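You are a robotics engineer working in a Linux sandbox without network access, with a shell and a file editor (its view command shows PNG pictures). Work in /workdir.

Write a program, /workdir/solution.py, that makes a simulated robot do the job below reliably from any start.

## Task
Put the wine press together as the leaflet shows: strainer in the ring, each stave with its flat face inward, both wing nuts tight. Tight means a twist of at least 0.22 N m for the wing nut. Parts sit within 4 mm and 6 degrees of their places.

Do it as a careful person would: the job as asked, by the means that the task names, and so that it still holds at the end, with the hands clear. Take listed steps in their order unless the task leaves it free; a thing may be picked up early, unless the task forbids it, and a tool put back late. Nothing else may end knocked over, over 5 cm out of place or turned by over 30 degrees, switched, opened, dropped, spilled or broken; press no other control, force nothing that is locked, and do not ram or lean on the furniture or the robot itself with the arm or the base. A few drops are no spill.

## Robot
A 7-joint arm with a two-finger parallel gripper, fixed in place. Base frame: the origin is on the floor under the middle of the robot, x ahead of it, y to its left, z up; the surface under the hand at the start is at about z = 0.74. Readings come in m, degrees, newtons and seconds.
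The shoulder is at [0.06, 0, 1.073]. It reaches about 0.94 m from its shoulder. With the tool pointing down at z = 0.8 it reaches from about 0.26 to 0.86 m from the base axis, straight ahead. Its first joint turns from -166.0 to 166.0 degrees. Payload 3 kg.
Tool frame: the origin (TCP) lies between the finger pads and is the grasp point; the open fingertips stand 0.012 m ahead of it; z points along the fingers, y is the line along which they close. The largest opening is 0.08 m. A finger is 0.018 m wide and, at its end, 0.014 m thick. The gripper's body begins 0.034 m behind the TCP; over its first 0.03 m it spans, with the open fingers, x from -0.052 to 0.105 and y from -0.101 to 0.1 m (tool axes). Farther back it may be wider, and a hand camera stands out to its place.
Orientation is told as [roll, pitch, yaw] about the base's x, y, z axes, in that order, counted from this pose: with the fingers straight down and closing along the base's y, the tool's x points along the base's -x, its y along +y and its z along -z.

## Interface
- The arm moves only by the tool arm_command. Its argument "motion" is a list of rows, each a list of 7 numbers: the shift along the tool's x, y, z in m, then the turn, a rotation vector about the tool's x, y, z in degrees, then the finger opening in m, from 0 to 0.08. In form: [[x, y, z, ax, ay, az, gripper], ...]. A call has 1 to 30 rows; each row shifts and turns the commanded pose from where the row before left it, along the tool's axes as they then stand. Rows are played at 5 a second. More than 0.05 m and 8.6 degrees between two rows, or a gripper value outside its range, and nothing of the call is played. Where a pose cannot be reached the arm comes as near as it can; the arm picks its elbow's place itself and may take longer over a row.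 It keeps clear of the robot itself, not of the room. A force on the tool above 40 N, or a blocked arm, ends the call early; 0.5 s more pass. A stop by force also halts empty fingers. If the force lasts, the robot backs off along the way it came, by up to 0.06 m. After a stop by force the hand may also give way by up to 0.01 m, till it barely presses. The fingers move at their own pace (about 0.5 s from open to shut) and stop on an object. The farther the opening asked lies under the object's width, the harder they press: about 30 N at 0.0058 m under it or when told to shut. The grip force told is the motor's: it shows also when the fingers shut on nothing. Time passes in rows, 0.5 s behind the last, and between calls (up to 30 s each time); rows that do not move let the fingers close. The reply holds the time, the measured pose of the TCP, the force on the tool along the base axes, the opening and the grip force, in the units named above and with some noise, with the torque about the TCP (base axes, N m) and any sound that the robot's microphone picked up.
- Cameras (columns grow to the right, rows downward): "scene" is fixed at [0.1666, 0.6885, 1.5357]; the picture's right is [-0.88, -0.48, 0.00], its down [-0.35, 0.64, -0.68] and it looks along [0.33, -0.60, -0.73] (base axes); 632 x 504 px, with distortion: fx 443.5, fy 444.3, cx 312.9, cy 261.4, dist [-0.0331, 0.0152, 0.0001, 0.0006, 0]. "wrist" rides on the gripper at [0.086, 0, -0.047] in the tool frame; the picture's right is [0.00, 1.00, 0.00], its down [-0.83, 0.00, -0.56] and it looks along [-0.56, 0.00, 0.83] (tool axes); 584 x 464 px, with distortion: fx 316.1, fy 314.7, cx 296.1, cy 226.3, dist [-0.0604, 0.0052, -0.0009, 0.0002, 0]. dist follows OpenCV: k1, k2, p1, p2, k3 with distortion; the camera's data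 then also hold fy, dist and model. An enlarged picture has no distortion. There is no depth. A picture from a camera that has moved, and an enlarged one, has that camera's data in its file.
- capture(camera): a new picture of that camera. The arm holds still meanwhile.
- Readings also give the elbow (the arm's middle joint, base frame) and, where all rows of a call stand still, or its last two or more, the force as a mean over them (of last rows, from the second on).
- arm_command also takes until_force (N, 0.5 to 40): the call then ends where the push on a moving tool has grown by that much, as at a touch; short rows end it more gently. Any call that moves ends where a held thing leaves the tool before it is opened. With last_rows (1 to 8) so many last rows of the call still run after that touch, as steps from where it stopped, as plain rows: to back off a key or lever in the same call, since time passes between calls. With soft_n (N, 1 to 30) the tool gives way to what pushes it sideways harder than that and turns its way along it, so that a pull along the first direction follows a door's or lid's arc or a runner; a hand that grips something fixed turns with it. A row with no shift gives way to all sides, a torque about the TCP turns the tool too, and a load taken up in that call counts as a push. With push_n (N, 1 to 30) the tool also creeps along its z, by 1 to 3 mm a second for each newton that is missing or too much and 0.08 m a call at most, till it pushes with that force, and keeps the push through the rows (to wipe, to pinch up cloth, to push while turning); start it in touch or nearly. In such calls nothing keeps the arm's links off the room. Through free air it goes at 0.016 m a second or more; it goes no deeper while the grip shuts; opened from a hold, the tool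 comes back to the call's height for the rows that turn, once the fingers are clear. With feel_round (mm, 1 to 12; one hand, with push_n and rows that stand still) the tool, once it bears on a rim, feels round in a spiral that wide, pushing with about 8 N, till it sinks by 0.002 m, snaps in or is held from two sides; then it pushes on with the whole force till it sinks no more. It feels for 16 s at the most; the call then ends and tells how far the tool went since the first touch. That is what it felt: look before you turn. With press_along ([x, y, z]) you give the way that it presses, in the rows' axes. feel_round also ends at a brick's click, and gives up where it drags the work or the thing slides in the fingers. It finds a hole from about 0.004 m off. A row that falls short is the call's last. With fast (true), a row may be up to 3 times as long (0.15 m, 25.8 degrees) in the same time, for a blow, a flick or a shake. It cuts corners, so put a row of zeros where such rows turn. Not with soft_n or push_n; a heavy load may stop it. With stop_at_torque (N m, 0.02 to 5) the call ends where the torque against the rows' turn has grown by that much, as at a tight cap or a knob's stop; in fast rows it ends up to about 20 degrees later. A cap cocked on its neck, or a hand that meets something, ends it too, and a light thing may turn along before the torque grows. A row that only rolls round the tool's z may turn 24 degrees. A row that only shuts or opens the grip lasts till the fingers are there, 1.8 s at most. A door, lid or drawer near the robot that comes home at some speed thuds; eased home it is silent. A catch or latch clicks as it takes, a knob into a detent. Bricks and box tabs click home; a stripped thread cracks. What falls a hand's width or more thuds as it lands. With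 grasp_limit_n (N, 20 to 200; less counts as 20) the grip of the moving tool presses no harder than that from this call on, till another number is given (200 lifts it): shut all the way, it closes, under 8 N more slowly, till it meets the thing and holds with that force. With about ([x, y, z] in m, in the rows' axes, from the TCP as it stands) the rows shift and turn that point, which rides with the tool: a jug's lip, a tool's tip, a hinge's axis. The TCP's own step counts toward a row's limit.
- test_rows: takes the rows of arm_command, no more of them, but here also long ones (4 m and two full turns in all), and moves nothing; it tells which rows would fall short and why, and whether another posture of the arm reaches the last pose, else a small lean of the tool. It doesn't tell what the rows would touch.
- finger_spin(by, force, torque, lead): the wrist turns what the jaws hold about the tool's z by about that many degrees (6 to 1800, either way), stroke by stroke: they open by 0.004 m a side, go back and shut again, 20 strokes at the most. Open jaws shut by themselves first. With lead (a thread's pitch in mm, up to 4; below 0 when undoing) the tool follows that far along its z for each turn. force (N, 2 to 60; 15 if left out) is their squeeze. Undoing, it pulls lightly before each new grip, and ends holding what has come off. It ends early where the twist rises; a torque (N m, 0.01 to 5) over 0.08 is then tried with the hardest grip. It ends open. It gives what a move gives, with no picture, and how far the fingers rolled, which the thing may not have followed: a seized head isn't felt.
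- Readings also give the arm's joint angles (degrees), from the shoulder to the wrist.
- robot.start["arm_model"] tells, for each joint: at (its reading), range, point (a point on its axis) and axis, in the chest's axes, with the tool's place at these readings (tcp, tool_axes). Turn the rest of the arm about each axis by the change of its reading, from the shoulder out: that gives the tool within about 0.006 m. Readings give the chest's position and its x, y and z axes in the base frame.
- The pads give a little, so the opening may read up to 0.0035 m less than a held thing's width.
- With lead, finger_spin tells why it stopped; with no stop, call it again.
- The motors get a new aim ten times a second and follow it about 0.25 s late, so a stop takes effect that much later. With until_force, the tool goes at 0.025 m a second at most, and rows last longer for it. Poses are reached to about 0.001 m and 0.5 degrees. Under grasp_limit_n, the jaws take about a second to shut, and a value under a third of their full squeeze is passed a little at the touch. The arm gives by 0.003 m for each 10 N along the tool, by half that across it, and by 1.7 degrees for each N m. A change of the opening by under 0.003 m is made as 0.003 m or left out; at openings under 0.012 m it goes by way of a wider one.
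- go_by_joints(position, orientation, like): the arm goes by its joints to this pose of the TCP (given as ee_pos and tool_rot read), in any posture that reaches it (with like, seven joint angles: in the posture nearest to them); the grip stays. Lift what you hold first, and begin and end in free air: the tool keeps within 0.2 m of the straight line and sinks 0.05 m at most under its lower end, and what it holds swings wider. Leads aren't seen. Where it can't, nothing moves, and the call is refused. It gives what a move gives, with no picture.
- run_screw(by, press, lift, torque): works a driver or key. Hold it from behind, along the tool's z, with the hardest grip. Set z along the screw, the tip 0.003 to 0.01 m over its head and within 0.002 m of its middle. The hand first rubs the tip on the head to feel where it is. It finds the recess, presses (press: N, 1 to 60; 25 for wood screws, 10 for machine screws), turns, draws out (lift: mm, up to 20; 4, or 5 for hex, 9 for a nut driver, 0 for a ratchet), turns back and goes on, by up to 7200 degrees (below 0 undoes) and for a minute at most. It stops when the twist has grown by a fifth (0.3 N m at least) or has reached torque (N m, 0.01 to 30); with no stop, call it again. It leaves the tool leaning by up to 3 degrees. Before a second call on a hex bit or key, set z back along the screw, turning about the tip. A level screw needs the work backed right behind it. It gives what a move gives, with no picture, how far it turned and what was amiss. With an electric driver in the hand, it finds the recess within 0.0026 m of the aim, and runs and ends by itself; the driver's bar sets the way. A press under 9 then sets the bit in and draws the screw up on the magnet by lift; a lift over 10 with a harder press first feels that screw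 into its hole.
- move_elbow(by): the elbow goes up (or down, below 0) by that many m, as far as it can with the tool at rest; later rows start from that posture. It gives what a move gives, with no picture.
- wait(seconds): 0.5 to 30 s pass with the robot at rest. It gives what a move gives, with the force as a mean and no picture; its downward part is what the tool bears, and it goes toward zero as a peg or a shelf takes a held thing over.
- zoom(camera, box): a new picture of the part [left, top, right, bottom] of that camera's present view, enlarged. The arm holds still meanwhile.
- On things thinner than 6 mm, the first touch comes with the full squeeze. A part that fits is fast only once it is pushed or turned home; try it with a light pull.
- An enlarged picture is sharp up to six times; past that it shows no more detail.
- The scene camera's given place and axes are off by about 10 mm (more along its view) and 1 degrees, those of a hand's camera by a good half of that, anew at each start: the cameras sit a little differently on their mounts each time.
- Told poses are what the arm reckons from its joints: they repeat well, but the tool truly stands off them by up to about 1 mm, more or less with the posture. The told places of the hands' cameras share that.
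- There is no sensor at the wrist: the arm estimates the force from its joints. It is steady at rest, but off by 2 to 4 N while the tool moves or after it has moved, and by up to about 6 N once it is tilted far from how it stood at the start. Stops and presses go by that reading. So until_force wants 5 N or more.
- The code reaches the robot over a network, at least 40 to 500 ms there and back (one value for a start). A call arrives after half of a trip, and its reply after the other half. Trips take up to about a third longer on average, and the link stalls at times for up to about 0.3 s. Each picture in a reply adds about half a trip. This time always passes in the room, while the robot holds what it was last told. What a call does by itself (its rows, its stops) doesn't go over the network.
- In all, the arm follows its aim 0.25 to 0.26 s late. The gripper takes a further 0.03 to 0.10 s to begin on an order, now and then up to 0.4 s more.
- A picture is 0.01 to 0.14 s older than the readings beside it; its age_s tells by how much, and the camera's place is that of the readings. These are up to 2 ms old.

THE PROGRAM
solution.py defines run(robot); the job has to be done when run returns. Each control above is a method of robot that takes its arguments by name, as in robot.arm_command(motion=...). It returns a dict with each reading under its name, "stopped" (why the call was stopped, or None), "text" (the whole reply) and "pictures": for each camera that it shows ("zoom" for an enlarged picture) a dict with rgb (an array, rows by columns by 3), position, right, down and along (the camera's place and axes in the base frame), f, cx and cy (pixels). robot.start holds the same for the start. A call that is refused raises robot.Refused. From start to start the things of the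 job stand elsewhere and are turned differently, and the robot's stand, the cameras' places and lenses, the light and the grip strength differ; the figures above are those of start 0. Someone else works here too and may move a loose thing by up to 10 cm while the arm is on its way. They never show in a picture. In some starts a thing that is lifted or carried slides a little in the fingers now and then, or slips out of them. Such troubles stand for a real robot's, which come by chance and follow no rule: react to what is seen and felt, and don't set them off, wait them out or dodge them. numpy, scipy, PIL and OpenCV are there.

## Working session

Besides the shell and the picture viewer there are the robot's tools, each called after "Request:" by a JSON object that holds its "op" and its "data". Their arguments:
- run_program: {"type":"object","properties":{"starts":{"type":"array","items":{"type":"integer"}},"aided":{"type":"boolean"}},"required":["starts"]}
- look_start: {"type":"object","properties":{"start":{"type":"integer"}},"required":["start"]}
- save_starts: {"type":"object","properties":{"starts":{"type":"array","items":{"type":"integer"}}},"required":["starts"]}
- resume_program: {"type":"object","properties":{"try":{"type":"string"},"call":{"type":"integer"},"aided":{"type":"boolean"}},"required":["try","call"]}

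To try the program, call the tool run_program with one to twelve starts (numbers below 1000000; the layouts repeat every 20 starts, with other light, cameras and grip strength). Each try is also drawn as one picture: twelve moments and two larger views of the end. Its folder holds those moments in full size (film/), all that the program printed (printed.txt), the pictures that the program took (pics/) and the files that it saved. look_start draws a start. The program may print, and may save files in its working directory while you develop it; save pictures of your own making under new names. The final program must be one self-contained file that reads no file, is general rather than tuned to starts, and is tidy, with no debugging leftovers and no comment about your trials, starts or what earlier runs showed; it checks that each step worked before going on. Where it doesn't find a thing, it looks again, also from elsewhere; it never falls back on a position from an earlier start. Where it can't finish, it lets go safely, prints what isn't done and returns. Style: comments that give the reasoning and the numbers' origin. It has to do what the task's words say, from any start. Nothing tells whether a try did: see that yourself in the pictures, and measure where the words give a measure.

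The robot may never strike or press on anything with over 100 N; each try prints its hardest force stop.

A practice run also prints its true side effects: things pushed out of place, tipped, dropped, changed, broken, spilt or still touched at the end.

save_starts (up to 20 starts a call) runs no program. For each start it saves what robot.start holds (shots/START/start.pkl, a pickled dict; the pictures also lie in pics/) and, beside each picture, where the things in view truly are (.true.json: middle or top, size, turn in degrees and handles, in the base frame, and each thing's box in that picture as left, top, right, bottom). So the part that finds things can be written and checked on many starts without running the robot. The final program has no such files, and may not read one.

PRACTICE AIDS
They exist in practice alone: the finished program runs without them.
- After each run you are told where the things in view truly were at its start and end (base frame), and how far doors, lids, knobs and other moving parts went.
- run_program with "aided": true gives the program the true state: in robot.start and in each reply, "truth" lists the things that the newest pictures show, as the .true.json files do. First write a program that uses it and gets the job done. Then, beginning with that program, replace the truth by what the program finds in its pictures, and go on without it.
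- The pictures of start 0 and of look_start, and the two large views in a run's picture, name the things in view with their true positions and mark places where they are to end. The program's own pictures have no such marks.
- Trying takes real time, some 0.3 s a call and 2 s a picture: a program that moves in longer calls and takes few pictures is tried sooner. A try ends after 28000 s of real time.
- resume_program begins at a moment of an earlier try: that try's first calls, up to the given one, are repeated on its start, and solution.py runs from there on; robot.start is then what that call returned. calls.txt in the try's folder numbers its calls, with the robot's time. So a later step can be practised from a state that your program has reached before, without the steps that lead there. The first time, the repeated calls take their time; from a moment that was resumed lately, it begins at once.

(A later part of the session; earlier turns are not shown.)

```bash
cd /workdir; cat src/b_vision.py; cat src/c_arm.py
```

```text
# --------------------------------------------------------------------------- vision

class Picture:
    """A picture with its camera's pose.  correction is what the calibration found wrong
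    with the told pose, as a step in the camera's own axes."""

    def __init__(self, data, correction=(0,) * 6):
        u, _, v = np.linalg.svd(np.column_stack([data["right"], data["down"], data["along"]]))
        self.told = shift(*data["position"])
        self.told[:3, :3] = u @ v
        self.focal = np.array([data["f"], data.get("fy", data["f"])])
        self.centre = np.array([data["cx"], data["cy"]])
        self.dist = data.get("dist")
        self.size = np.array(data["rgb"].shape[1::-1])
        # Logarithms make steps of colour independent of the exposure; 16 keeps the grain
        # of dark places down.
        self.log = np.log(cv2.GaussianBlur(data["rgb"].astype(np.float32), (0, 0), 0.7) + 16)
        self.screen = []   # the hand, where it stands before the lens
        self.correct(correction)

    def correct(self, correction):
        self.pose = self.told @ step(correction)
        self.eye = at(self.pose)

    def project(self, points):
        X = (np.asarray(points) - self.eye) @ self.pose[:3, :3]
        x = X[..., :2] / np.maximum(X[..., 2:], 1e-3)
        if self.dist is not None:
            k1, k2, p1, p2, _ = self.dist
            u, v = x[..., :1], x[..., 1:]
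            r = np.minimum(u * u + v * v, 2.0)   # the polynomial is void outside the picture
            x = x * (1 + k1 * r + k2 * r * r) + np.concatenate(
                [2 * p1 * u * v + p2 * (r + 2 * u * u), p1 * (r + 2 * v * v) + 2 * p2 * u * v], -1).clip(-0.01, 0.01)
        return x * self.focal + self.centre

    def inside(self, pixels, margin=2):
        return np.all((pixels > margin) & (pixels < self.size - 1 - margin), axis=-1)

    def sample(self, pixels):
        grid = np.clip(pixels, -10, 5000).astype(np.float32)
        return cv2.remap(self.log, grid[..., 0], grid[..., 1], cv2.INTER_LINEAR, borderMode=cv2.BORDER_REPLICATE)

    def pixel_size(self, point):
        return norm(point - self.eye) / self.focal[0]


def chroma(log):
    """Red over green and green over blue."""
    return np.stack([log[..., 0] - log[..., 1], log[..., 1] - log[..., 2]], -1)


def material(name, tint):
    """How much a chroma, counted from the table's, is that of a material (0 to 1).  The red
    paint lies near (0.7, -0.1), oak and the rack near (0.1, 0.25), and the grey of steel and
    card near (-0.17, -0.05)."""
    red, yellow = tint[..., 0], tint[..., 1]
    if name == "red":
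        return np.clip((red - yellow - 0.15) / 0.2, 0, 1)
    if name == "wood":
        return np.clip((yellow - 0.1) / 0.12, 0, 1) * np.clip((0.5 - red) / 0.15, 0, 1)
    return np.clip((-red - 0.04) / 0.07, 0, 1) * np.clip((0.16 - yellow) / 0.08, 0, 1)


def flat_view(picture, centre, reach, cell):
    """The colours on a level square round centre, where it is seen, and the cells' places."""
    span = np.arange(-int(reach / cell), int(reach / cell) + 1) * cell
    points = np.stack([*np.meshgrid(span, span), np.zeros((len(span),) * 2)], -1) + centre
    pixels = picture.project(points)
    seen = picture.inside(pixels)
    if picture.screen:
        seen[seen] = ~hidden(points[seen], picture.eye, picture.screen)
    return picture.sample(pixels), seen, points


class Stencil:
    """What a thing looks like from above: its material inside its section at some height, and
    none in a band round that.  period is the turn after which the section repeats, and within
    the body blind it may look like anything."""

    def __init__(self, body, height, colour, period, blind=(), cell=0.003):
        self.height, self.colour = height, colour
        size = max(norm(apply(pose @ inv(shape.pose), shape.surface(0.01))[:, :2]).max() for shape, pose in body)
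        self.cell = min(cell, size / 16)
        self.reach = size + 5 * self.cell
        self.yaws = np.arange(0, period, np.degrees(2.5 * self.cell / size)) if period else [0.0]
        span = np.arange(-int(self.reach / self.cell), int(self.reach / self.cell) + 1) * self.cell
        grid = np.stack([*np.meshgrid(span, span), np.full((len(span),) * 2, height)], -1)
        self.kernels = []
        for yaw in self.yaws:
            turned = apply(turn(z=-yaw), grid)
            d = np.where(distance(turned, blind) < 0, np.inf, distance(turned, body)) / self.cell
            inner, band = d < 0, (d > 2) & (d < 5)
            self.kernels.append((inner / inner.sum() - band / band.sum()).astype(np.float32))

    def matches(self, picture, table_chroma, centre, radius, count=3):
        """The best (score, pose) within radius of a point of the table; 1 is a perfect score."""
        colours, seen, points = flat_view(picture, centre + UP * self.height, radius + self.reach, self.cell)
        # What is out of sight speaks neither for nor against a match.
        found = np.where(seen, material(self.colour, chroma(colours) - table_chroma), 0.3).astype(np.float32)
        scores = np.array([cv2.filter2D(found, -1, kernel) for kernel in self.kernels])
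        best, which = scores.max(0), scores.argmax(0)
        best[norm(points[..., :2] - centre[:2]) > radius] = -1
        out = []
        for _ in range(count):
            index = np.unravel_index(best.argmax(), best.shape)
            out.append((float(best[index]), level([*points[index][:2], centre[2]], self.yaws[which[index]])))
            best[norm(points - points[index]) < 0.7 * self.reach] = -1
        return out


FAINTEST_EDGE = 0.04   # change of log colour per pixel; the grain of the wood stays under it
FEWEST_POINTS = 12     # of an outline; fewer would fit anywhere


def contrast(change):
    """The size of a step of log colour.  Shadows change all channels alike, so chroma counts extra."""
    return np.hypot(norm(change), 2 * norm(chroma(change)))


class Edges:
    """The edges of a body that a picture should show: points, and their normals in the picture."""

    def __init__(self, picture, body, others=()):
        self.picture = picture
        spacing = 7 * picture.pixel_size(at(body[0][1]))
        rows = []
        for shape, pose in body:
            if shape.edges:
                local = shape.outline(apply(inv(pose), picture.eye), spacing)
                rows.append(np.c_[apply(pose, local[:, :3]), local[:, 3:] @ pose[:3, :3].T])
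        points, tangents = np.hsplit(np.vstack(rows), 2)
        pixels = picture.project(points)
        along = picture.project(points + 1e-4 * tangents) - pixels
        # An edge that points at the camera shows too little of itself.
        keep = picture.inside(pixels, 4) & (norm(along) > 0.25e-4 / picture.pixel_size(points))
        keep[keep] = ~hidden(points[keep], picture.eye, [*body, *others, *picture.screen])
        self.points, self.pixels = points[keep], pixels[keep]
        self.along = along[keep] / norm(along[keep])[:, None]
        self.normals = self.along[:, ::-1] * [1, -1]

    def strengths(self, reach):
        """Offsets along the normals, in half pixels, and the step of colour at each."""
        offsets = np.arange(-2 * int(reach) - 3, 2 * int(reach) + 4) / 2
        across = self.pixels[:, None] + offsets[:, None] * self.normals[:, None]
        colours = sum(self.picture.sample(across + k * self.along[:, None]) for k in (-2, 0, 2)) / 3
        return offsets[1:-1], contrast(colours[:, 2:] - colours[:, :-2])

    def nearest(self, reach):
        """The offset of the clearest step near each point, and whether there is one."""
        offsets, g = self.strengths(reach)
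        peak = (g[:, 1:-1] >= g[:, :-2]) & (g[:, 1:-1] >= g[:, 2:])
        i = np.argmax(np.sqrt(g[:, 1:-1]) * peak * np.exp(-0.5 * (offsets[1:-1] / reach) ** 2), 1) + 1
        k = np.arange(len(g))
        before, top, after = g[k, i - 1], g[k, i], g[k, i + 1]
        fine = np.clip((before - after) / (before - 2 * top + after - 1e-9), -1, 1) / 4
        return offsets[i] + fine, peak[k, i - 1] & (top > FAINTEST_EDGE)

    def borne_out(self):
        """For each point, whether the picture shows a step within 0.35 mm or a pixel of it."""
        limit = max(1.0, 0.00035 / self.picture.pixel_size(self.points[0]))
        offsets, found = self.nearest(2.5 * limit)
        return found & (np.abs(offsets) < limit)

    def slopes(self, frame, spread):
        """How far the points move along their normals for a hundredth of each spread, per spread."""
        columns = []
        for d in np.diag(spread)[spread > 0]:
            there = self.picture.project(apply(frame @ step(d / 100) @ inv(frame), self.points))
            columns.append(100 * ((there - self.pixels) * self.normals).sum(1))
        return np.column_stack(columns)


def best_guess(views, frame, spread, width):
    """Try a cloud of motions, narrowed round the best again and again, and return the one that
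    lays most points of the views' edges on steps of colour."""
    slopes = np.vstack([edges.slopes(frame, spread) for edges in views])
    reach = min(60.0, 2 * width * np.percentile(norm(slopes), 90) + 3)
    offsets, g = zip(*(edges.strengths(reach) for edges in views))
    offsets, g = offsets[0], np.vstack(g)
    g = (g / (g + 2 * FAINTEST_EDGE)).astype(np.float32)
    random = np.random.default_rng(0)
    dof, rows = slopes.shape[1], np.arange(len(g))
    parents = np.zeros((1, dof))
    while True:
        blur = 0.2 * width * np.median(norm(slopes))
        cloud = parents[random.integers(len(parents), size=1200)] + width * random.normal(size=(1200, dof))
        cloud = np.vstack([parents, cloud])
        wide = cv2.dilate(g, np.ones((1, 2 * int(blur) + 1)))
        wide = cv2.GaussianBlur(wide, (0, 1), max(blur, 0.5), sigmaY=0.01)
        index = np.clip(np.rint(2 * (cloud @ slopes.T - offsets[0])), 0, len(offsets) - 1).astype(int)
        score = wide[rows, index].mean(1) - 0.002 * (cloud ** 2).sum(1)
        parents = cloud[np.argsort(-score)[:20]]
        if blur < 0.4:
            return parents[0]
        width *= 0.4


def fit(pictures, body, frame, spread, others=()):
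    """The motion that lays a body's edges on the pictures, and the agreement then: the share of
    its visible edges that they show.

    spread says how far the body may be off: a shift and a turn in the axes of frame, with
    zeros for what is known."""
    spread = np.array(spread, float)
    total = np.zeros(np.count_nonzero(spread))

    def motion():
        d = np.zeros(6)
        d[spread > 0] = total * spread[spread > 0]
        return frame @ step(d) @ inv(frame)

    def views():
        seen = [Edges(picture, moved(body, motion()), others) for picture in pictures]
        return [edges for edges in seen if len(edges.points) >= FEWEST_POINTS]

    for width in (1.0, 0.3):
        if seen := views():
            total = total + best_guess(seen, frame, spread, width)
    for reach in (3.0, 2.0, 1.5):
        if not (seen := views()):
            return np.eye(4), 0.0
        offsets, found = np.hstack([edges.nearest(reach) for edges in seen])
        slopes = np.vstack([edges.slopes(frame, spread) for edges in seen])[found > 0]
        offsets, change = offsets[found > 0], np.zeros(len(total))
        for _ in range(5):   # least squares that gives little weight to far points
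            weighted = slopes.T / (1 + (3 * (offsets - slopes @ change) / reach) ** 2)
            change = np.linalg.solve(weighted @ slopes + 2 * np.eye(len(total)), weighted @ offsets - 2 * total)
        total = total + change
    borne = [edges.borne_out() for edges in views()]
    return motion(), float(np.concatenate(borne).mean()) if borne else 0.0


def solve_camera(pictures, shapes, poses, height):
    """The camera's correction and the pose of a level thing, from pictures of it in which it seemed
    to have the given poses.  height is what is told of the table."""
    marks = []
    for picture, pose in zip(pictures, poses):
        edges = Edges(picture, place(shapes, pose))
        offsets, found = edges.nearest(2)
        pixels = edges.pixels + offsets[:, None] * edges.normals
        marks.append((apply(inv(pose), edges.points[found]), pixels[found], edges.normals[found]))
    guess = level([*at(poses[0])[:2], height], yaw_of(poses[0]))
    # Likely sizes: the mount's error as the robot's data give it, the thing's pose, and what
    # the arm's own reckoning is off by in each view.
    scale = np.r_[[0.005] * 3, [0.7] * 3, 0.01, 0.01, 0.002, 0, 0, 5, [0.0004] * 3 * len(pictures)]

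    def misses(x):
        values, out = x * scale, [x]
        for picture, (points, pixels, normals), wander in zip(pictures, marks, values[12:].reshape(-1, 3)):
            picture.correct(values[:6])
            there = picture.project(apply(guess @ step(values[6:12]), points) + wander)
            out.append(np.arctan(((there - pixels) * normals).sum(1)))
        return np.concatenate(out)

    best = least_squares(misses, np.zeros(len(scale))).x * scale
    return best[:6], guess @ step(best[6:12]), np.abs(best[12:]).max()


# ------------------------------------------------------------------------------ arm

class Trouble(Exception):
    """A step did not work out."""


class Stuck(Trouble):
    """There is no way to do a step as things lie."""


ROW_SHIFT, ROW_TURN = 0.045, 8.0   # a little under what a row may do
# A stop at 40 N acts 0.3 s late, and the arm gives by 0.3 mm a newton.  So at 0.04 m a second even
# something unforeseen is met with 80 N at the most.
ROW_SINK = 0.008
SHOULDER = np.array([0.06, 0.0, 1.073])
WRIST, WRIST_OFFSET = 0.207, 0.088   # of the last joint: behind the TCP, and off the forearm's end
UPPER_ARM, FOREARM = 0.3266, 0.3928   # from joint to joint
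FOREARM_KINK = 12.1   # between that line and the axis about which the forearm rolls
STRETCH = 0.215, 0.714   # from the shoulder to the forearm's end, with the elbow folded and straight
# With z along that axis and y along the wrist's hinge, round which the forearm reaches on its left.
FOREARM_SHAPES = [Tube(0, 0.053, -0.055, 0.13, pose=SIDEWAYS),
                  Prism([(0, -0.13), (0, -0.045), (-0.24, 0.055), (-0.3, 0.055), (-0.3, -0.06)], -0.05, 0.05,
                        pose=turn(y=-90))]
LANDING = 0.003   # the arm ignores the last millimetre of an aim, unless a longer row leads there


def between(A, B, share):
    T = A @ turn(*(share * as_step(inv(A) @ B)[3:]))
    T[:3, 3] = at(A) + share * (at(B) - at(A))
    return T


def line(A, B, pace=ROW_SHIFT):
    """Poses from A to B, one for each row."""
    d = as_step(inv(A) @ B)
    n = int(np.ceil(max(norm(d[:3]) / pace, norm(d[3:]) / ROW_TURN, 1)))
    return [between(A, B, (i + 1) / n) for i in range(n)]


def polar(T):
    """Bearing, radius and height of a tool pose from the shoulder, then its yaw and its lean as
    counted from that bearing.  The last joint allows yaws from -119 to 209 degrees."""
    d, ahead, back = at(T) - SHOULDER, -T[:3, 0], -T[:3, 2]
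    way = bearing(d)
    yaw = bearing(ahead - (back + UP) * ahead[2] / max(1 + back[2], 1e-9))   # with the lean taken out
    lean = np.degrees(np.arccos(np.clip(back[2], -1, 1))) * heading(bearing(back) + 90 - way)
    return np.array([way, np.hypot(d[0], d[1]), d[2], wrap(yaw - way - 45) + 45, lean[0], lean[1]])


def from_polar(p):
    return level(SHOULDER, p[0]) @ shift(p[1], 0, p[2]) @ turn(p[4], p[5]) @ turn(z=p[3]) @ turn(y=180)


def arc(A, B):
    """Poses from A to B round the robot's base, which is the way the joints like to go."""
    a, b = polar(A), polar(B)
    for n in itertools.count(1):
        poses = [from_polar(a + (b - a) * i / n) for i in range(n + 1)]
        if all(len(line(*pair)) == 1 for pair in zip(poses, poses[1:])):
            return poses[1:]


def posture(tool):
    """With the whole arm in one plane: its stretch, the bend of the wrist and the turn of the last joint."""
    x, y, z = (at(tool) - SHOULDER) @ tool[:3, :3]
    end = np.array([z - WRIST, np.hypot(x, y) - WRIST_OFFSET])
    length = norm(end)
    cosine = (length ** 2 + FOREARM ** 2 - UPPER_ARM ** 2) / (2 * length * FOREARM)
    bend = bearing(end) - np.degrees(np.arccos(np.clip(cosine, -1, 1))) - FOREARM_KINK
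    return length, bend, wrap(bearing([-x, y]) + 45) - 45


def forearm(tool):
    """The forearm as a body, in that same posture."""
    outward = bearing((at(tool) - SHOULDER) @ tool[:3, :3])
    return place(FOREARM_SHAPES, tool @ turn(z=outward) @ shift(-WRIST_OFFSET, 0, -WRIST) @ turn(y=posture(tool)[1]))


def strain(tool):
    """A cost for leaning and for coming near the ends of the arm's range; beyond them it is infinite.
    The wrist bends back to -33 degrees, but the elbow swings out before that."""
    (length, bend, spin), (*_, yaw, lean_x, lean_y) = posture(tool), polar(tool)
    slack = min((length - STRETCH[0]) / 0.06, (STRETCH[1] - length) / 0.03, (bend + 18) / 25,
                (165 - abs(yaw - 45)) / 25, (170 - abs(spin + 45)) / 25)
    return 10 * max(0, 1 - slack) ** 2 + 0.1 * np.hypot(lean_x, lean_y) if slack > 0 else np.inf


def turning(A, B):
    """About how many degrees the tool turns on the way from A to B."""
    return norm((polar(A) - polar(B))[3:])


def raised(tool, height):
    """The pose at another height, drawn toward the shoulder where the arm would not reach it."""
    tool = shift(z=height - tool[2, 3]) @ tool
    while posture(tool)[0] > STRETCH[1]:
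        tool = shift(*-0.002 * heading(polar(tool)[0])) @ tool
    return tool


def drawn_in(tool, radius):
    """The pose with the same turn and height, no farther out than a radius."""
    way, out, *_ = polar(tool)
    return shift(*min(0, radius - out) * heading(way)) @ tool


class Arm:
    """Moves the tool by poses of the base frame, and takes wrist pictures."""

    def __init__(self, robot):
        self.robot = robot
        self.bias = np.zeros(3)          # from the told tool to the frame of the wrist pictures
        self.correction = np.zeros(6)
        self.opening = 0.08
        self.note(robot.start)
        self.aim = self.pose             # the commanded pose, which the rows count from
        self.mount = inv(self.pose) @ Picture(robot.start["pictures"]["wrist"]).told
        self.lens = Picture(robot.start["pictures"]["wrist"])

    def note(self, reply):
        self.reply = reply
        self.pose = shift(*(np.array(reply["ee_pos"]) + self.bias))
        self.pose[:3, :3] = Rotation.from_euler("xyz", reply["tool_rot"], degrees=True).as_matrix()
        self.pose = self.pose @ turn(y=180)
        self.width = reply["gripper_width"]
        self.force = np.array(reply["contact_force"])

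    def rows(self, poses):
        return [[*map(float, as_step(inv(A) @ B)), float(self.opening)] for A, B in zip([self.aim, *poses], poses)]

    def play(self, poses, **options):
        """Go through the poses; False if the call was stopped on the way."""
        for first in range(0, len(poses), 30):
            part = poses[first:first + 30]
            self.note(self.robot.arm_command(motion=self.rows(part), **options))
            # The arm gives by up to 0.4 mm a newton; what is more than that was out of reach.
            miss = as_step(inv(part[-1]) @ self.pose)
            if self.reply["stopped"] or norm(miss[:3]) > 0.008 + 0.0004 * norm(self.force) or norm(miss[3:]) > 3:
                self.aim = self.pose
                return False
            self.aim = part[-1]
        return True

    def reaches(self, poses):
        few = poses[::-1][::1 + len(poses) // 30][::-1]
        try:
            return "would fall short" not in self.robot.test_rows(motion=self.rows(few))
        except self.robot.Refused:
            return False

    def follow(self, poses, must=True):
        """Go through free air.  False if that is out of reach, unless it must not be."""
        poses = [self.aim, *poses]
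        last = norm(at(poses[-1]) - at(poses[-2]))
        if last > 2 * LANDING:
            poses.insert(-1, between(poses[-2], poses[-1], 1 - LANDING / last))
        arrived = self.play(poses[1:])
        if not arrived and (must or self.reply["stopped"]):
            raise Trouble(f"the arm did not get to its aim ({self.reply['stopped'] or 'out of reach'})")
        # Rounding in the rows adds up, and a load makes the arm sag; half of what is seen
        # of both is taken into the aim, the other half being noise.
        self.aim = between(self.aim, self.pose, 0.5)
        return arrived

    def go(self, *poses, pace=ROW_SHIFT):
        self.follow([p for A, B in zip([self.aim, *poses], poses) for p in line(A, B, pace)])

    def feel(self, pose, force=6.0):
        """Go slowly toward a pose; True if the tool met something on the way.  The force reading
        wanders by a few newtons, so a touch counts only if it comes again at once."""
        while True:
            start = at(self.aim)
            way = line(self.aim, pose, LANDING if norm(at(pose) - start) < 0.03 else 0.005)
            if self.play(way, until_force=force):
                return False
            if norm(at(pose) - start) - norm(at(pose) - at(self.pose)) < 0.0012:
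                return True

    def grip(self, opening, limit=200):
        self.opening = opening
        self.play([self.aim], grasp_limit_n=limit)
        # A thing that shifts between the closing fingers ends the call early.
        any(self.play([self.aim, self.aim]) for _ in range(3))

    def rest(self):
        """Let the arm settle: a picture may be older than the readings by a seventh of a second."""
        self.play([self.aim, self.aim])

    def is_twisted(self):
        """The arm picks its elbow's place itself, and in time it wanders to the side, toward the
        things on the table and the ends of the joints."""
        joints, wrist = self.reply["joint angles"], apply(self.pose, [0, 0, -WRIST]) - SHOULDER
        sideways = (np.array(self.reply["elbow"]) - SHOULDER) @ heading(bearing(wrist) + 90)
        return abs(sideways) > 0.1 or max(abs(joints[0] - bearing(wrist)), abs(joints[2])) > 45

    def untwist(self, goal):
        """Go to a pose by the joints, with the elbow up.  The tool may sink by 0.05 m on the way."""
        way, _, _, yaw, *_ = polar(goal)
        orientation = Rotation.from_matrix((goal @ turn(y=180))[:3, :3]).as_euler("xyz", degrees=True)
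        self.note(self.robot.go_by_joints(position=(at(goal) - self.bias).tolist(), orientation=orientation.tolist(),
                                          like=[float(way), 0, 0, 110, 0, 70, float(-yaw)]))
        self.aim = self.pose

    def match_frames(self, pictures):
        """The told places of tool and camera differ by the mount, which turns with the tool, and
        by a millimetre or so that does not.  Pictures at several turns tell the two apart."""
        turns = np.vstack([np.c_[np.eye(3), picture.tool[:3, :3]] for picture in pictures])
        gaps = np.concatenate([at(picture.told) - at(picture.tool) for picture in pictures])
        bias, self.mount[:3, 3] = np.split(np.linalg.lstsq(turns, gaps)[0], 2)
        self.bias = self.bias + bias
        self.pose, self.aim = shift(*bias) @ self.pose, shift(*bias) @ self.aim

    def view(self, target, yaw, pitch, height, sight=(0, 0, 1)):
        """The tool pose at some height that has a point on a line of sight, given in the camera's axes."""
        eye = hand_down([0, 0, height], yaw, pitch) @ self.mount
        ray = eye[:3, :3] @ sight
        seen = at(eye) + ray * (target[2] - eye[2, 3]) / min(ray[2], -0.1)
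        return hand_down(target - seen + UP * height, yaw, pitch)

    def picture(self, points=None):
        """A wrist picture, enlarged so that it just shows the points."""
        if points is None:
            data = self.robot.capture(camera="wrist")["pictures"]["wrist"]
        else:
            self.lens.told = self.pose @ self.mount
            self.lens.correct(self.correction)
            pixels, size = self.lens.project(points).clip(0, self.lens.size), self.lens.size
            # Past six times an enlargement shows no more detail.
            half = size / 2 * np.clip((np.ptp(pixels, axis=0) / size).max(), 1 / 6, 0.98)
            middle = np.clip((pixels.min(0) + pixels.max(0)) / 2, half, size - half)
            data = self.robot.zoom(camera="wrist", box=[int(v) for v in (*(middle - half), *(middle + half))])
            data = data["pictures"]["zoom"]
        picture = Picture(data, self.correction)
        picture.tool = self.pose
        picture.screen = place(hand_shapes(self.width)[:4], self.pose)
        return picture
```

```bash
cd /workdir; cat src/d_bench.py
```

```text
# ------------------------------------------------------------- what is on the table

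class Part:
    """A thing and where it is believed to be.  rests are the ways in which it can lie on the
    table, each with the height of the section that shows best from above.  Within the radius
    blind, that section may be covered by something else."""

    def __init__(self, name, shapes, colour=None, period=0, rests=(), blind=0.0):
        self.name, self.shapes, self.round = name, shapes, shapes in (HOOP, STRAINER, STUD)
        self.points = surface(shapes)
        self.middle = (self.points.min(0) + self.points.max(0)) / 2
        self.size = norm(self.points - self.middle).max()
        cover = place([Tube(0, blind, 0, 1)], STANDING)
        self.rests = [(rest, Stencil(place(shapes, rest), height, colour, period, cover)) for rest, height in rests]
        self.pose = None
        self.carrier = None   # the part that it sits in
        self.lost = False     # it fell, and its pose is only a guess
        self.attempts = 0     # at mounting it

    def body(self):
        return place(self.shapes, self.pose)

    def cloud(self):
        return apply(self.pose, self.points)

    def centre(self):
        return apply(self.pose, self.middle)

    def root(self):
        return self.carrier.root() if self.carrier else self


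def copies(part, count):
    return [copy.copy(part) for _ in range(count)]


def bodies(parts):
    return [item for part in parts for item in part.body()]


def resting(shapes, pose):
    """A pose with the same turn in which a part lies on the plane z = 0, with its middle over the origin."""
    points = surface(shapes)
    middle = apply(pose, (points.min(0) + points.max(0)) / 2)
    return shift(-middle[0], -middle[1], -apply(pose, points)[:, 2].min()) @ pose


STANDING = np.eye(4)
# A nut lies on its hub with the wings in the air, or is tipped onto them, or stands.
NUT_RESTS = [(resting(NUT, turn(x=90)), HUB_RADIUS), (resting(NUT, turn(x=118)), 0.007), (STANDING, 0.0115)]
NUT_ROCK = 18   # on its hub it can roll so far to either side, until a wing touches
STAVE_RESTS = [(resting(STAVE, turn(x=roll) @ turn(y=90)), 0.006) for roll in (0, 180, 90, -90)]

# How far a thing may be off when a fit begins: a shift and a turn in level axes.
ROUGH = [0.004, 0.004, 0.0007, 0, 0, 4]   # after a stencil's match
NEAR = [0.0015, 0.0015, 0.0007, 0, 0, 1.5]   # when it has been measured before
SURE = 0.45   # agreement; a true fit gives 0.6 to 1, and a model laid on bare table 0.1 to 0.25


class Bench:
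    """Finds and measures the things on the table, and keeps the hand clear of them."""

    def __init__(self, arm):
        self.arm = arm
        self.table = 0.74   # as the task tells it; the calibration measures it
        self.tallest = STUD_TOP   # of all that has stood on it
        self.tint = None    # the table's chroma
        self.spots = []     # the points from which all of the table can be seen
        self.top = None     # the table's top, as a body
        self.fixtures = []  # a body: the leaflet's stands, and walls beside the table
        self.pan = Part("pan", PAN, "red", 180, [(STANDING, PAN_FLOOR - 0.001)], blind=RING_OUT)
        self.ring = Part("ring", RING, "grey", 0, [(STANDING, RING_HEIGHT - 0.001)])
        self.strainer = Part("strainer", STRAINER, "grey", 0, [(STANDING, 0.003)])
        self.rack = Part("rack", RACK, "wood", 180, [(STANDING, RACK_TOP - 0.001)])
        self.hoop = Part("hoop", HOOP, "red", 0, [(STANDING, HOOP_HEIGHT / 2)])
        self.crossbar = Part("crossbar", CROSSBAR, "red", 180, [(STANDING, BAR_TOP - 0.001)], blind=0.02)
        self.nuts = copies(Part("wing nut", NUT, "grey", 360, NUT_RESTS), 2)
        self.staves = copies(Part("stave", STAVE, "wood", 180, STAVE_RESTS), 12)
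        self.studs = copies(Part("stud", STUD), 2)
        self.loose = [self.pan, self.rack, self.crossbar, self.hoop, self.ring, self.strainer, *self.nuts]
        self.held, self.grasp = None, None   # the part in the fingers, and its pose in the tool
        self.setbacks = 0   # in the present step

    def known(self, *but):
        if self.held:
            self.held.pose = self.arm.pose @ self.grasp
        return [part for part in self.loose + self.staves + self.studs if part.pose is not None and part not in but]

    def family(self, part):
        """A part and all that sits in it."""
        return [part] + [member for other in self.known() if other.carrier is part for member in self.family(other)]

    def put(self, part, pose):
        """Believe a part to be elsewhere, with all that sits in it."""
        for member in self.family(part)[1:]:
            member.pose = pose @ inv(part.pose) @ member.pose
        part.pose = pose

    # -- clearance

    def leeway(self, points):
        return distance(points, self.fixtures).min()

    def room(self, points, *but):
        """The least distance from points to the known things, up to 15 mm."""
        least = min(0.015, self.leeway(points))
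        for part in self.known(self.held, *but):
            if part.lost:
                continue
            near = points[norm(points - part.centre()) < part.size + max(least, 0)]
            if len(near):
                least = min(least, distance(near, part.body()).min())
        return least

    def outline(self, tool):
        """Points all over the hand and its load."""
        points = hand_points(self.arm.opening if self.held is None else round(self.arm.width, 3))
        if self.held:
            points = np.vstack([points, apply(self.grasp, self.held.points)])
        return apply(tool, points)

    def ceiling(self):
        """Above this height nothing is in the way, wherever someone may have pushed it."""
        for part in self.known(self.held):
            self.tallest = max(self.tallest, 0 if part.lost else part.cloud()[:, 2].max() - self.table)
        return self.table + self.tallest + 0.015

    def hang(self, tool):
        """How far the hand and its load reach down under the TCP."""
        return tool[2, 3] - self.outline(tool)[:, 2].min()

    def aloft(self, tool):
        """The pose over another in which the hand and its load are above the ceiling."""
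        return raised(tool, max(tool[2, 3], self.ceiling() + self.hang(tool)))

    def descend(self, tool, force=6.0):
        """Go straight to a pose, plainly while there is room and then by feel; True at a touch."""
        def roomy(pose):
            points = self.outline(pose)
            return points[:, 2].min() > self.table + 0.012 and self.room(points) > 0.008

        way = line(self.arm.aim, tool, 0.007)
        free = list(itertools.takewhile(roomy, way))
        if len(free) == len(way):
            self.arm.go(tool, pace=ROW_SINK)
            return False
        if len(free) > 3:
            self.arm.go(free[-2], pace=ROW_SINK)
        return self.arm.feel(tool, force)

    def route(self, start, end):
        """Poses round the base, by way of the table's near part where the fixtures are in the way."""
        for radius in (np.inf, 0.6, 0.5, 0.4):
            A, B = drawn_in(start, radius), drawn_in(end, radius)
            way = arc(start, end) if radius == np.inf else line(start, A) + arc(A, B) + line(B, end)
            least = min(0.005, self.leeway(self.outline(start)), self.leeway(self.outline(end))) - 0.002
            if all(self.leeway(self.outline(pose)) > least for pose in way):
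                return way
        raise Stuck("there is no clear way for the hand")

    def travel(self, goal):
        """Up, round the base above all the parts, and down to a pose."""
        arm = self.arm
        safe = self.ceiling() + max(map(self.hang, [arm.aim, *arc(arm.aim, goal)]))
        start, end = (raised(pose, max(pose[2, 3], safe)) for pose in (arm.aim, goal))
        # A row of rest at the corner keeps the lagging arm from cutting it.
        rise = line(arm.aim, start) + [start] if start[2, 3] > arm.aim[2, 3] + 0.002 else []
        if not arm.follow(rise + self.route(start, end), must=False) or arm.is_twisted():
            # By its joints the arm swings wide, so that is done higher up and well inside the table.
            plumb = [from_polar(polar(pose) * [1, 1, 1, 1, 0, 0]) for pose in (arm.aim, end)]
            high = max(arm.aim[2, 3], safe + 0.05, self.ceiling() + self.hang(plumb[0]) + 0.05)
            A, B = (drawn_in(raised(pose, high), 0.55) for pose in plumb)
            arm.follow(line(arm.aim, raised(arm.aim, high)), must=False)
            if arm.pose[2, 3] < safe - 0.01:
                raise Trouble("the arm cannot rise")
            arm.follow(arc(arm.aim, A), must=False)
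            arm.untwist(B)
            arm.follow(arc(arm.aim, end))
        if end[2, 3] > goal[2, 3] + 0.002 and self.descend(goal):
            raise Trouble("the hand met something on its way down")

    def crowding(self, tool, opening, but):
        """A cost for coming near things; it is infinite if the hand has under 1.5 mm.  The forearm's
        place is less sure, since the elbow wanders, so it is kept 4 cm from the press where possible."""
        points = apply(tool, hand_points(opening))
        room = self.room(points, *but)
        if room < 0.0015 or points[:, 2].min() < self.table + 0.001:
            return np.inf
        press = [part for part in self.known(self.held) if part in (self.pan, self.hoop, self.crossbar)]
        gap = min([0.04] + [distance(part.cloud()[::3], forearm(tool)).min() for part in press])
        if gap < 0.003:
            return np.inf
        return 10 * (1 - room / 0.015) ** 2 + 30 * (1 - gap / 0.04) ** 2 + 100 * max(0, 0.05 - self.leeway(points))

    def choose(self, options, *but):
        """The cheapest of some (cost, opening, legs, ...) that is all in reach and clear.  A leg is a
        list of tool poses: the hand enters it from above, goes through it in lines, and leaves it upward."""
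        options, ratings, random = list(options), {}, np.random.default_rng(self.setbacks)

        def rate(measure, tool, *more):
            key = (tool.round(4) + 0.0).tobytes(), measure, more
            if key not in ratings:
                ratings[key] = measure(tool, *more)
            return ratings[key]

        def detour(tool):
            """After a setback chance has a say, so that the next attempt is not just the same."""
            return 0.03 * turning(self.arm.aim, tool) + 3 * self.setbacks * random.random()

        def is_clear(leg, opening):
            stops = [self.aloft(leg[0]), *leg, self.aloft(leg[-1])]
            return strain(stops[0]) < np.inf and all(rate(self.crowding, pose, opening, but) < np.inf
                                                     for pair in zip(stops, stops[1:]) for pose in line(*pair, 0.01))

        # Clearance takes long to work out, so it is added only to the options that lead so far.
        queue = [(cost + sum(rate(strain, pose) for leg in legs for pose in leg) + rate(detour, legs[0][0]), 0, i)
                 for i, (cost, _, legs, *_) in enumerate(options)]
        heapq.heapify(queue)
        asked = 0
        while queue and queue[0][0] < np.inf and asked < 30:
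            total, done, i = heapq.heappop(queue)
            _, opening, legs, *_ = options[i]
            poses = [pose for leg in legs for pose in leg]
            if done < len(poses):
                heapq.heappush(queue, (total + rate(self.crowding, poses[-1 - done], opening, but), done + 1, i))
            elif all(is_clear(leg, opening) for leg in legs):
                if self.arm.reaches([p for pair in zip([self.arm.aim, *poses], poses) for p in arc(*pair)]):
                    return options[i]
                asked += 1
        raise Stuck("no pose of the hand is both in reach and clear")

    # -- looking

    def free_sight(self):
        """The line of sight, in the camera's axes, round which the held part hides least."""
        def hidden_share(sight):
            cone = sight + np.vstack([r * heading(np.arange(0, 360, 30)) for r in (0.1, 0.2, 0.3)])
            eye = self.arm.mount
            return hidden(apply(eye, 0.5 * cone), at(eye), place(self.held.shapes, self.grasp)).mean()

        sights = np.array([(0, 0, 1), (0, -0.42, 1), (0.55, -0.25, 1), (-0.55, -0.25, 1)])
        return min(sights, key=hidden_share) if self.held else sights[0]

    def look_at(self, point, yaw=None, pitch=34, height=0.0):
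        """Bring a point into plain view, from as low as is safe."""
        options, sight = [], self.free_sight()
        for tilt in (pitch, pitch - 15, pitch - 30, pitch + 15):
            low = self.ceiling() + self.hang(hand_down([0, 0, 0], 0, tilt))
            for turned in range(-180, 180, 30):
                way = turned + (bearing(point - SHOULDER) if yaw is None else yaw)
                cost = 0.5 * abs(tilt - pitch) + (0 if yaw is None else 0.5 * abs(turned))
                options.append((cost, self.arm.opening, [[self.arm.view(point, way, tilt, max(low, height), sight)]]))
        self.travel(self.choose(options)[2][0][0])
        self.arm.rest()

    def picture_of(self, part, margin=0.008, *poses):
        """An enlarged picture of a part, which would also show it in some other poses."""
        self.known()
        points = np.vstack([apply(pose, part.points[::3]) for pose in (part.pose, *poses)])
        return self.arm.picture(np.vstack([points + margin * d for d in (*np.eye(3), *-np.eye(3))]))

    def fitted(self, part, pose, spread, *pictures, frame=None):
        """(agreement, pose) for a part near some pose."""
        frame = level(apply(pose, part.middle), yaw_of(pose)) if frame is None else frame
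        others = bodies(other for other in self.known(*self.family(part)) if not other.lost)
        others += moved(bodies(self.family(part)[1:]), pose @ inv(part.pose)) if part.pose is not None else []
        motion, share = fit(pictures, place(part.shapes, pose), frame, np.multiply(spread, [1] * 5 + [not part.round]),
                            others)
        return share, motion @ pose

    def measure(self, part, spread):
        """Fit a part to a picture; it is moved only if the picture bears it out."""
        share, pose = self.fitted(part, part.pose, spread, self.picture_of(part, 0.005 + 2 * max(spread[:3])))
        if share > SURE:
            self.put(part, pose)
        return share > SURE

    def guesses(self, part, picture, centre, radius):
        """(score, pose) for what looks like a part in a picture and lies clear of the other parts."""
        if self.held:
            picture = copy.copy(picture)
            picture.screen = picture.screen + self.held.body()
        others = [other for other in self.known(*self.family(part)) if other is not self.held and not other.lost]
        twins = [other for other in others if other.shapes is part.shapes]
        larger = [other for other in others if other.size > part.size and other is not self.rack]
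        rack, found = bodies(other for other in others if other is self.rack), []
        for rest, stencil in part.rests:
            for score, spot in stencil.matches(picture, self.tint, centre, radius):
                if (score > 0.25 and all(norm((at(spot) - twin.centre())[:2]) > 0.012 for twin in twins)
                        and all(norm((at(spot) - other.centre())[:2]) > 0.4 * other.size for other in larger)):
                    on_rack = distance(at(spot) + 0.01 * UP, rack) < 0
                    found.append((score, shift(z=RACK_TOP * on_rack) @ spot @ rest))
        return sorted(found, key=lambda guess: -guess[0])

    def recognise(self, part, spread):
        """(agreement, pose, picture) for a part in view that is up to 3 cm from where it is believed to be."""
        picture, trials = self.picture_of(part, 0.03), []
        for _, guess in [(0, part.pose)] + self.guesses(part, picture, np.r_[part.centre()[:2], self.table], 0.03):
            if part is self.pan:
                guess = self.with_spout(guess, picture)
            elif part is self.rack:
                guess = min(guess, guess @ turn(z=180), key=lambda T: abs(wrap(yaw_of(T) - yaw_of(part.pose))))
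            elif part is self.ring:
                guess = level(at(guess), yaw_of(part.pose))
            for yaw in (0, 10, -10) if part is self.ring else (0,):   # the stencil does not tell the slots
                trials.append(self.fitted(part, swung(guess, apply(guess, part.middle), yaw),
                                          self.play_of(part, guess, spread), picture))
        return *max(trials, key=by_merit), picture

    def identify(self, part, pose, spread=ROUGH):
        """Look closely where a part seems to be; True if it is there."""
        self.put(part, pose)
        self.fill_rack()
        self.look_at(part.centre())
        share, pose, _ = self.recognise(part, spread)
        if share > SURE:
            self.put(part, pose)
            part.lost = False
        return share > SURE

    def play_of(self, part, pose, spread):
        """A lying nut can rock on its hub, a stave has play in its hole, and what has fallen onto
        something else may lie aslant."""
        if part.lost and apply(pose, part.points)[:, 2].min() > self.table + 0.01:
            return np.add(spread, [0, 0, 0.004, 4, 4, 0])
        if part.shapes is NUT:
            return np.add(spread, [0, 0, -0.0004, 2, 7, 2] if lean_of(pose) > 45 else [0, 0, -0.0004, 0, 0, 4])
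        return np.add(spread, [0, 0, 0, 1, 1, 0]) if part.shapes is STAVE else spread

    def with_spout(self, pose, picture):
        """Of the pan's two ways round, the one that has red paint where the spout belongs."""
        def paint(way):
            patch = apply(way, SPOUT + np.stack(np.meshgrid([-0.004, 0, 0.004], [-0.01, -0.005, 0], [0]), -1)[:, :, 0])
            return material("red", chroma(picture.sample(picture.project(patch))) - self.tint).mean()
        return max(pose, pose @ turn(z=180), key=paint)

    def overview(self, spot):
        """A wide picture from half a metre over a point of the table."""
        self.look_at(spot, bearing(spot - SHOULDER), height=self.table + 0.42)
        return self.arm.picture()

    def find(self, part, spread=ROUGH):
        """Measure a part, or what it sits in: where it was, else round there, else anywhere on the table."""
        part = part.root()
        before = part.pose
        if before is not None and self.identify(part, before, spread):
            return
        spots = self.spots
        if before is not None:
            near = np.r_[part.centre()[:2], self.table]
            spots = [near] + sorted(spots, key=lambda spot: norm(spot - near))
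        for spot in spots:
            for _, pose in self.guesses(part, self.overview(spot), spot, 0.42)[:3]:
                if part is self.rack and before is not None and abs(wrap(yaw_of(pose) - yaw_of(before))) > 90:
                    pose = pose @ turn(z=180)   # the rack is alike both ways round, but its staves are not
                if distance(at(pose), self.top) < 0 and self.identify(part, pose, spread):
                    return
        if before is not None:
            self.put(part, before)
        raise Trouble(f"the {part.name} is nowhere to be seen")

    def review(self):
        """Check the tall things in view before the hand goes down among them.  False if one was not
        where it had been, and the arm has gone to look for it."""
        picture = self.arm.picture()
        for part in (self.pan, self.rack, self.crossbar):
            if part in self.known(self.held) and part.carrier is None and not part.lost:
                points = part.cloud()[::5]
                covered = hidden(points, picture.eye, picture.screen + bodies(self.known(*self.family(part))))
                in_view = np.mean(picture.inside(picture.project(points), 10) & ~covered) > 0.75
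                if in_view and self.fitted(part, part.pose, NEAR, picture)[0] < SURE:
                    before = part.pose
                    self.find(part)
                    if norm(part.cloud() - apply(before, part.points)).max() > 0.004:
                        return False
        return True

    # -- first steps

    def survey(self):
        """Look over the table and note where the parts seem to be.  The fixed camera is too coarse
        for them, but it is aimed at the work place."""
        scene = Picture(self.arm.robot.start["pictures"]["scene"])
        middle = bearing(apply(scene.pose, [0, 0, (self.table - scene.eye[2]) / scene.pose[2, 2]]) - SHOULDER)
        # A picture spans 70 degrees of the arm's round, so that the first three overlap by half and
        # reach to the table's sides.  The others give a second look.
        self.spots = [np.r_[(SHOULDER + radius * heading(np.clip(middle + side, -150, 150)))[:2], self.table]
                      for side, radius in ((-36, 0.54), (0, 0.54), (36, 0.54), (18, 0.62), (-18, 0.62))]
        views = [(self.overview(spot), spot) for spot in self.spots[:3]]
        flats = [flat_view(picture, spot, 0.15, 0.01) for picture, spot in views]
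        self.tint = np.median(np.vstack([chroma(colours[seen]) for colours, seen, _ in flats]), 0)
        self.map_table(views, middle)
        self.map_stands([picture for picture, _ in views])
        for part in self.loose:
            found = [guess for picture, spot in views for guess in self.guesses(part, picture, spot, 0.42)[:1]]
            part.pose = max(found, key=by_merit, default=(0, None))[1]
        self.fill_rack()

    def map_table(self, views, ahead):
        """Find the table's edges.  What stands beside it is not known, so the hand may pass its sides
        by 6 cm at most."""
        bare = []
        for picture, spot in views:
            colours, seen, points = flat_view(picture, spot, 0.6, 0.008)
            # The floor can be of the table's hue, but it is much lighter.
            light = colours.mean(-1) - np.median(colours[seen & (norm(points - spot) < 0.2)].mean(-1))
            like = seen & (norm(chroma(colours) - self.tint) < 0.07) & (light < 0.4)
            _, labels, stats, _ = cv2.connectedComponentsWithStats(
                cv2.morphologyEx(like.astype(np.uint8), cv2.MORPH_OPEN, np.ones((3, 3))))
            bare.append(points[labels == 1 + stats[1:, cv2.CC_STAT_AREA].argmax()])
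        bare = np.vstack(bare)

        def edge(way):
            """How suddenly, and how far along a bearing, the bare wood begins."""
            counts, depths = np.histogram(bare @ heading(way), np.arange(-1.5, 1.5, 0.02))
            rises = counts[2:] - counts[:-2]
            return rises.max(), depths[1 + rises.argmax()]

        yaw = max(ahead + np.arange(-45, 46), key=lambda way: edge(way)[0])
        frame, near = level(UP * self.table, yaw), edge(yaw)[1]
        local = apply(inv(frame), bare)
        (_, right, _), (far, left, _) = np.percentile(local[local[:, 0] > near], [0.2, 99.8], axis=0)
        self.top = place([box(near, far, right, left, -1, 1)], frame)
        self.fixtures = place([box(-2, 2, left + 0.06, 3, -1, 2), box(-2, 2, -3, right - 0.06, -1, 2)], frame)

    def map_stands(self, pictures):
        """Find the leaflet's stands by the straight edge of card at their feet.  They face the robot's
        side of the table, or have their backs to it."""
        ahead = yaw_of(self.top[0][1])
        back = np.r_[(SHOULDER + 0.8 * heading(ahead))[:2], self.table]
        self.look_at(back, ahead, 5, self.table + 0.42)
        askew, feet = turn(z=ahead - 35), []
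        stencil = Stencil(place(STAND_FOOT, askew), 0.005, "grey", 70, place(BEHIND_FOOT, askew), 0.005)
        found = [(score, pose @ askew, picture) for picture in [*pictures, self.arm.picture()]
                 for score, pose in stencil.matches(picture, self.tint, back, 0.6, 4) if score > 0.45]
        for _, foot, picture in sorted(found, key=lambda match: -match[0]):
            before = apply(foot, [[-0.03, y, 0] for y in (-0.15, 0, 0.15)])
            if distance(before, self.top).max() < 0.03 and all(norm(at(foot) - other) > 0.35 for other in feet):
                colours, seen, points = flat_view(picture, at(foot), 0.25, 0.005)
                colours = colours[seen & (distance(points, place(STAND_FOOT, foot @ shift(0.03, 0, -0.005))) < 0)]
                printed = np.sum(chroma(colours)[:, 0] > self.tint[0] + 0.1) > 40   # its drawings are red and brown
                self.fixtures += place(STANDS[printed], foot)
                feet.append(at(foot))

    def calibrate(self):
        """The camera sits some millimetres off its told place.  The ring has sharp edges, and seen
        from all sides it has to be in one place, which tells that error and the table's height."""
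        unknown = [0.004, 0.004, 0.004, 0.7, 0.7, 3]
        self.find(self.ring, unknown)
        pictures, poses = [], []
        for yaw, pitch in ((-80, -5), (0, 45), (20, -10), (95, 0), (180, 0)):
            self.look_at(self.ring.centre(), bearing(self.ring.centre() - SHOULDER) + yaw, pitch)
            share, pose, picture = self.recognise(self.ring, unknown)
            if share > SURE and abs(wrap(yaw_of(pose) - yaw_of(self.ring.pose), 30)) < 3:   # the slots agree
                pictures.append(picture)
                poses.append(pose)
        if len(pictures) < 4:
            raise Trouble("the ring was not to be seen from enough sides")
        correction, pose, wander = solve_camera(pictures, RING, poses, self.table)
        if wander > 0.001:
            raise Trouble("the ring did not stay where it was")
        self.arm.correction, self.ring.pose, self.table = correction, pose, pose[2, 3]
        self.arm.match_frames(pictures)
        for part in self.loose:
            if part.pose is not None:
                self.put(part, shift(z=self.table - part.cloud()[:, 2].min()) @ part.pose)

    def fill_rack(self):
        for stave, hole in zip(self.staves, RACK_HOLES):
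            if self.rack.pose is not None and stave.pose is None:
                stave.pose, stave.carrier = self.rack.pose @ hole, self.rack

    def count_staves(self):
        """Find the rack, and see from the side which way the staves in it face."""
        self.find(self.rack)
        ways = [yaw_of(self.rack.pose) + side for side in (90, -90)]
        self.look_at(self.rack.centre() + UP * 0.06,
                     min(ways, key=lambda way: abs(wrap(way - bearing(self.rack.centre() - SHOULDER) - 20))), 10)
        picture = self.picture_of(self.rack, 0.06)
        leads = np.array([self.lead_of_other_face(stave, picture) for stave in self.staves])
        for stave, lead in zip(self.staves, leads):
            if lead + leads.mean() > 0:   # where one is hard to make out, its fellows speak for it
                stave.pose = stave.pose @ turn(z=180)

    def lead_of_other_face(self, stave, picture):
        """How much better a stave fits a picture when it is turned about."""
        spread = [0.0007, 0.0007, 0.0005, 0.7, 0.7, 1]
        this, other = (self.fitted(stave, stave.pose @ turn(z=yaw), spread, picture)[0] for yaw in (0, 180))
        return other - this
```

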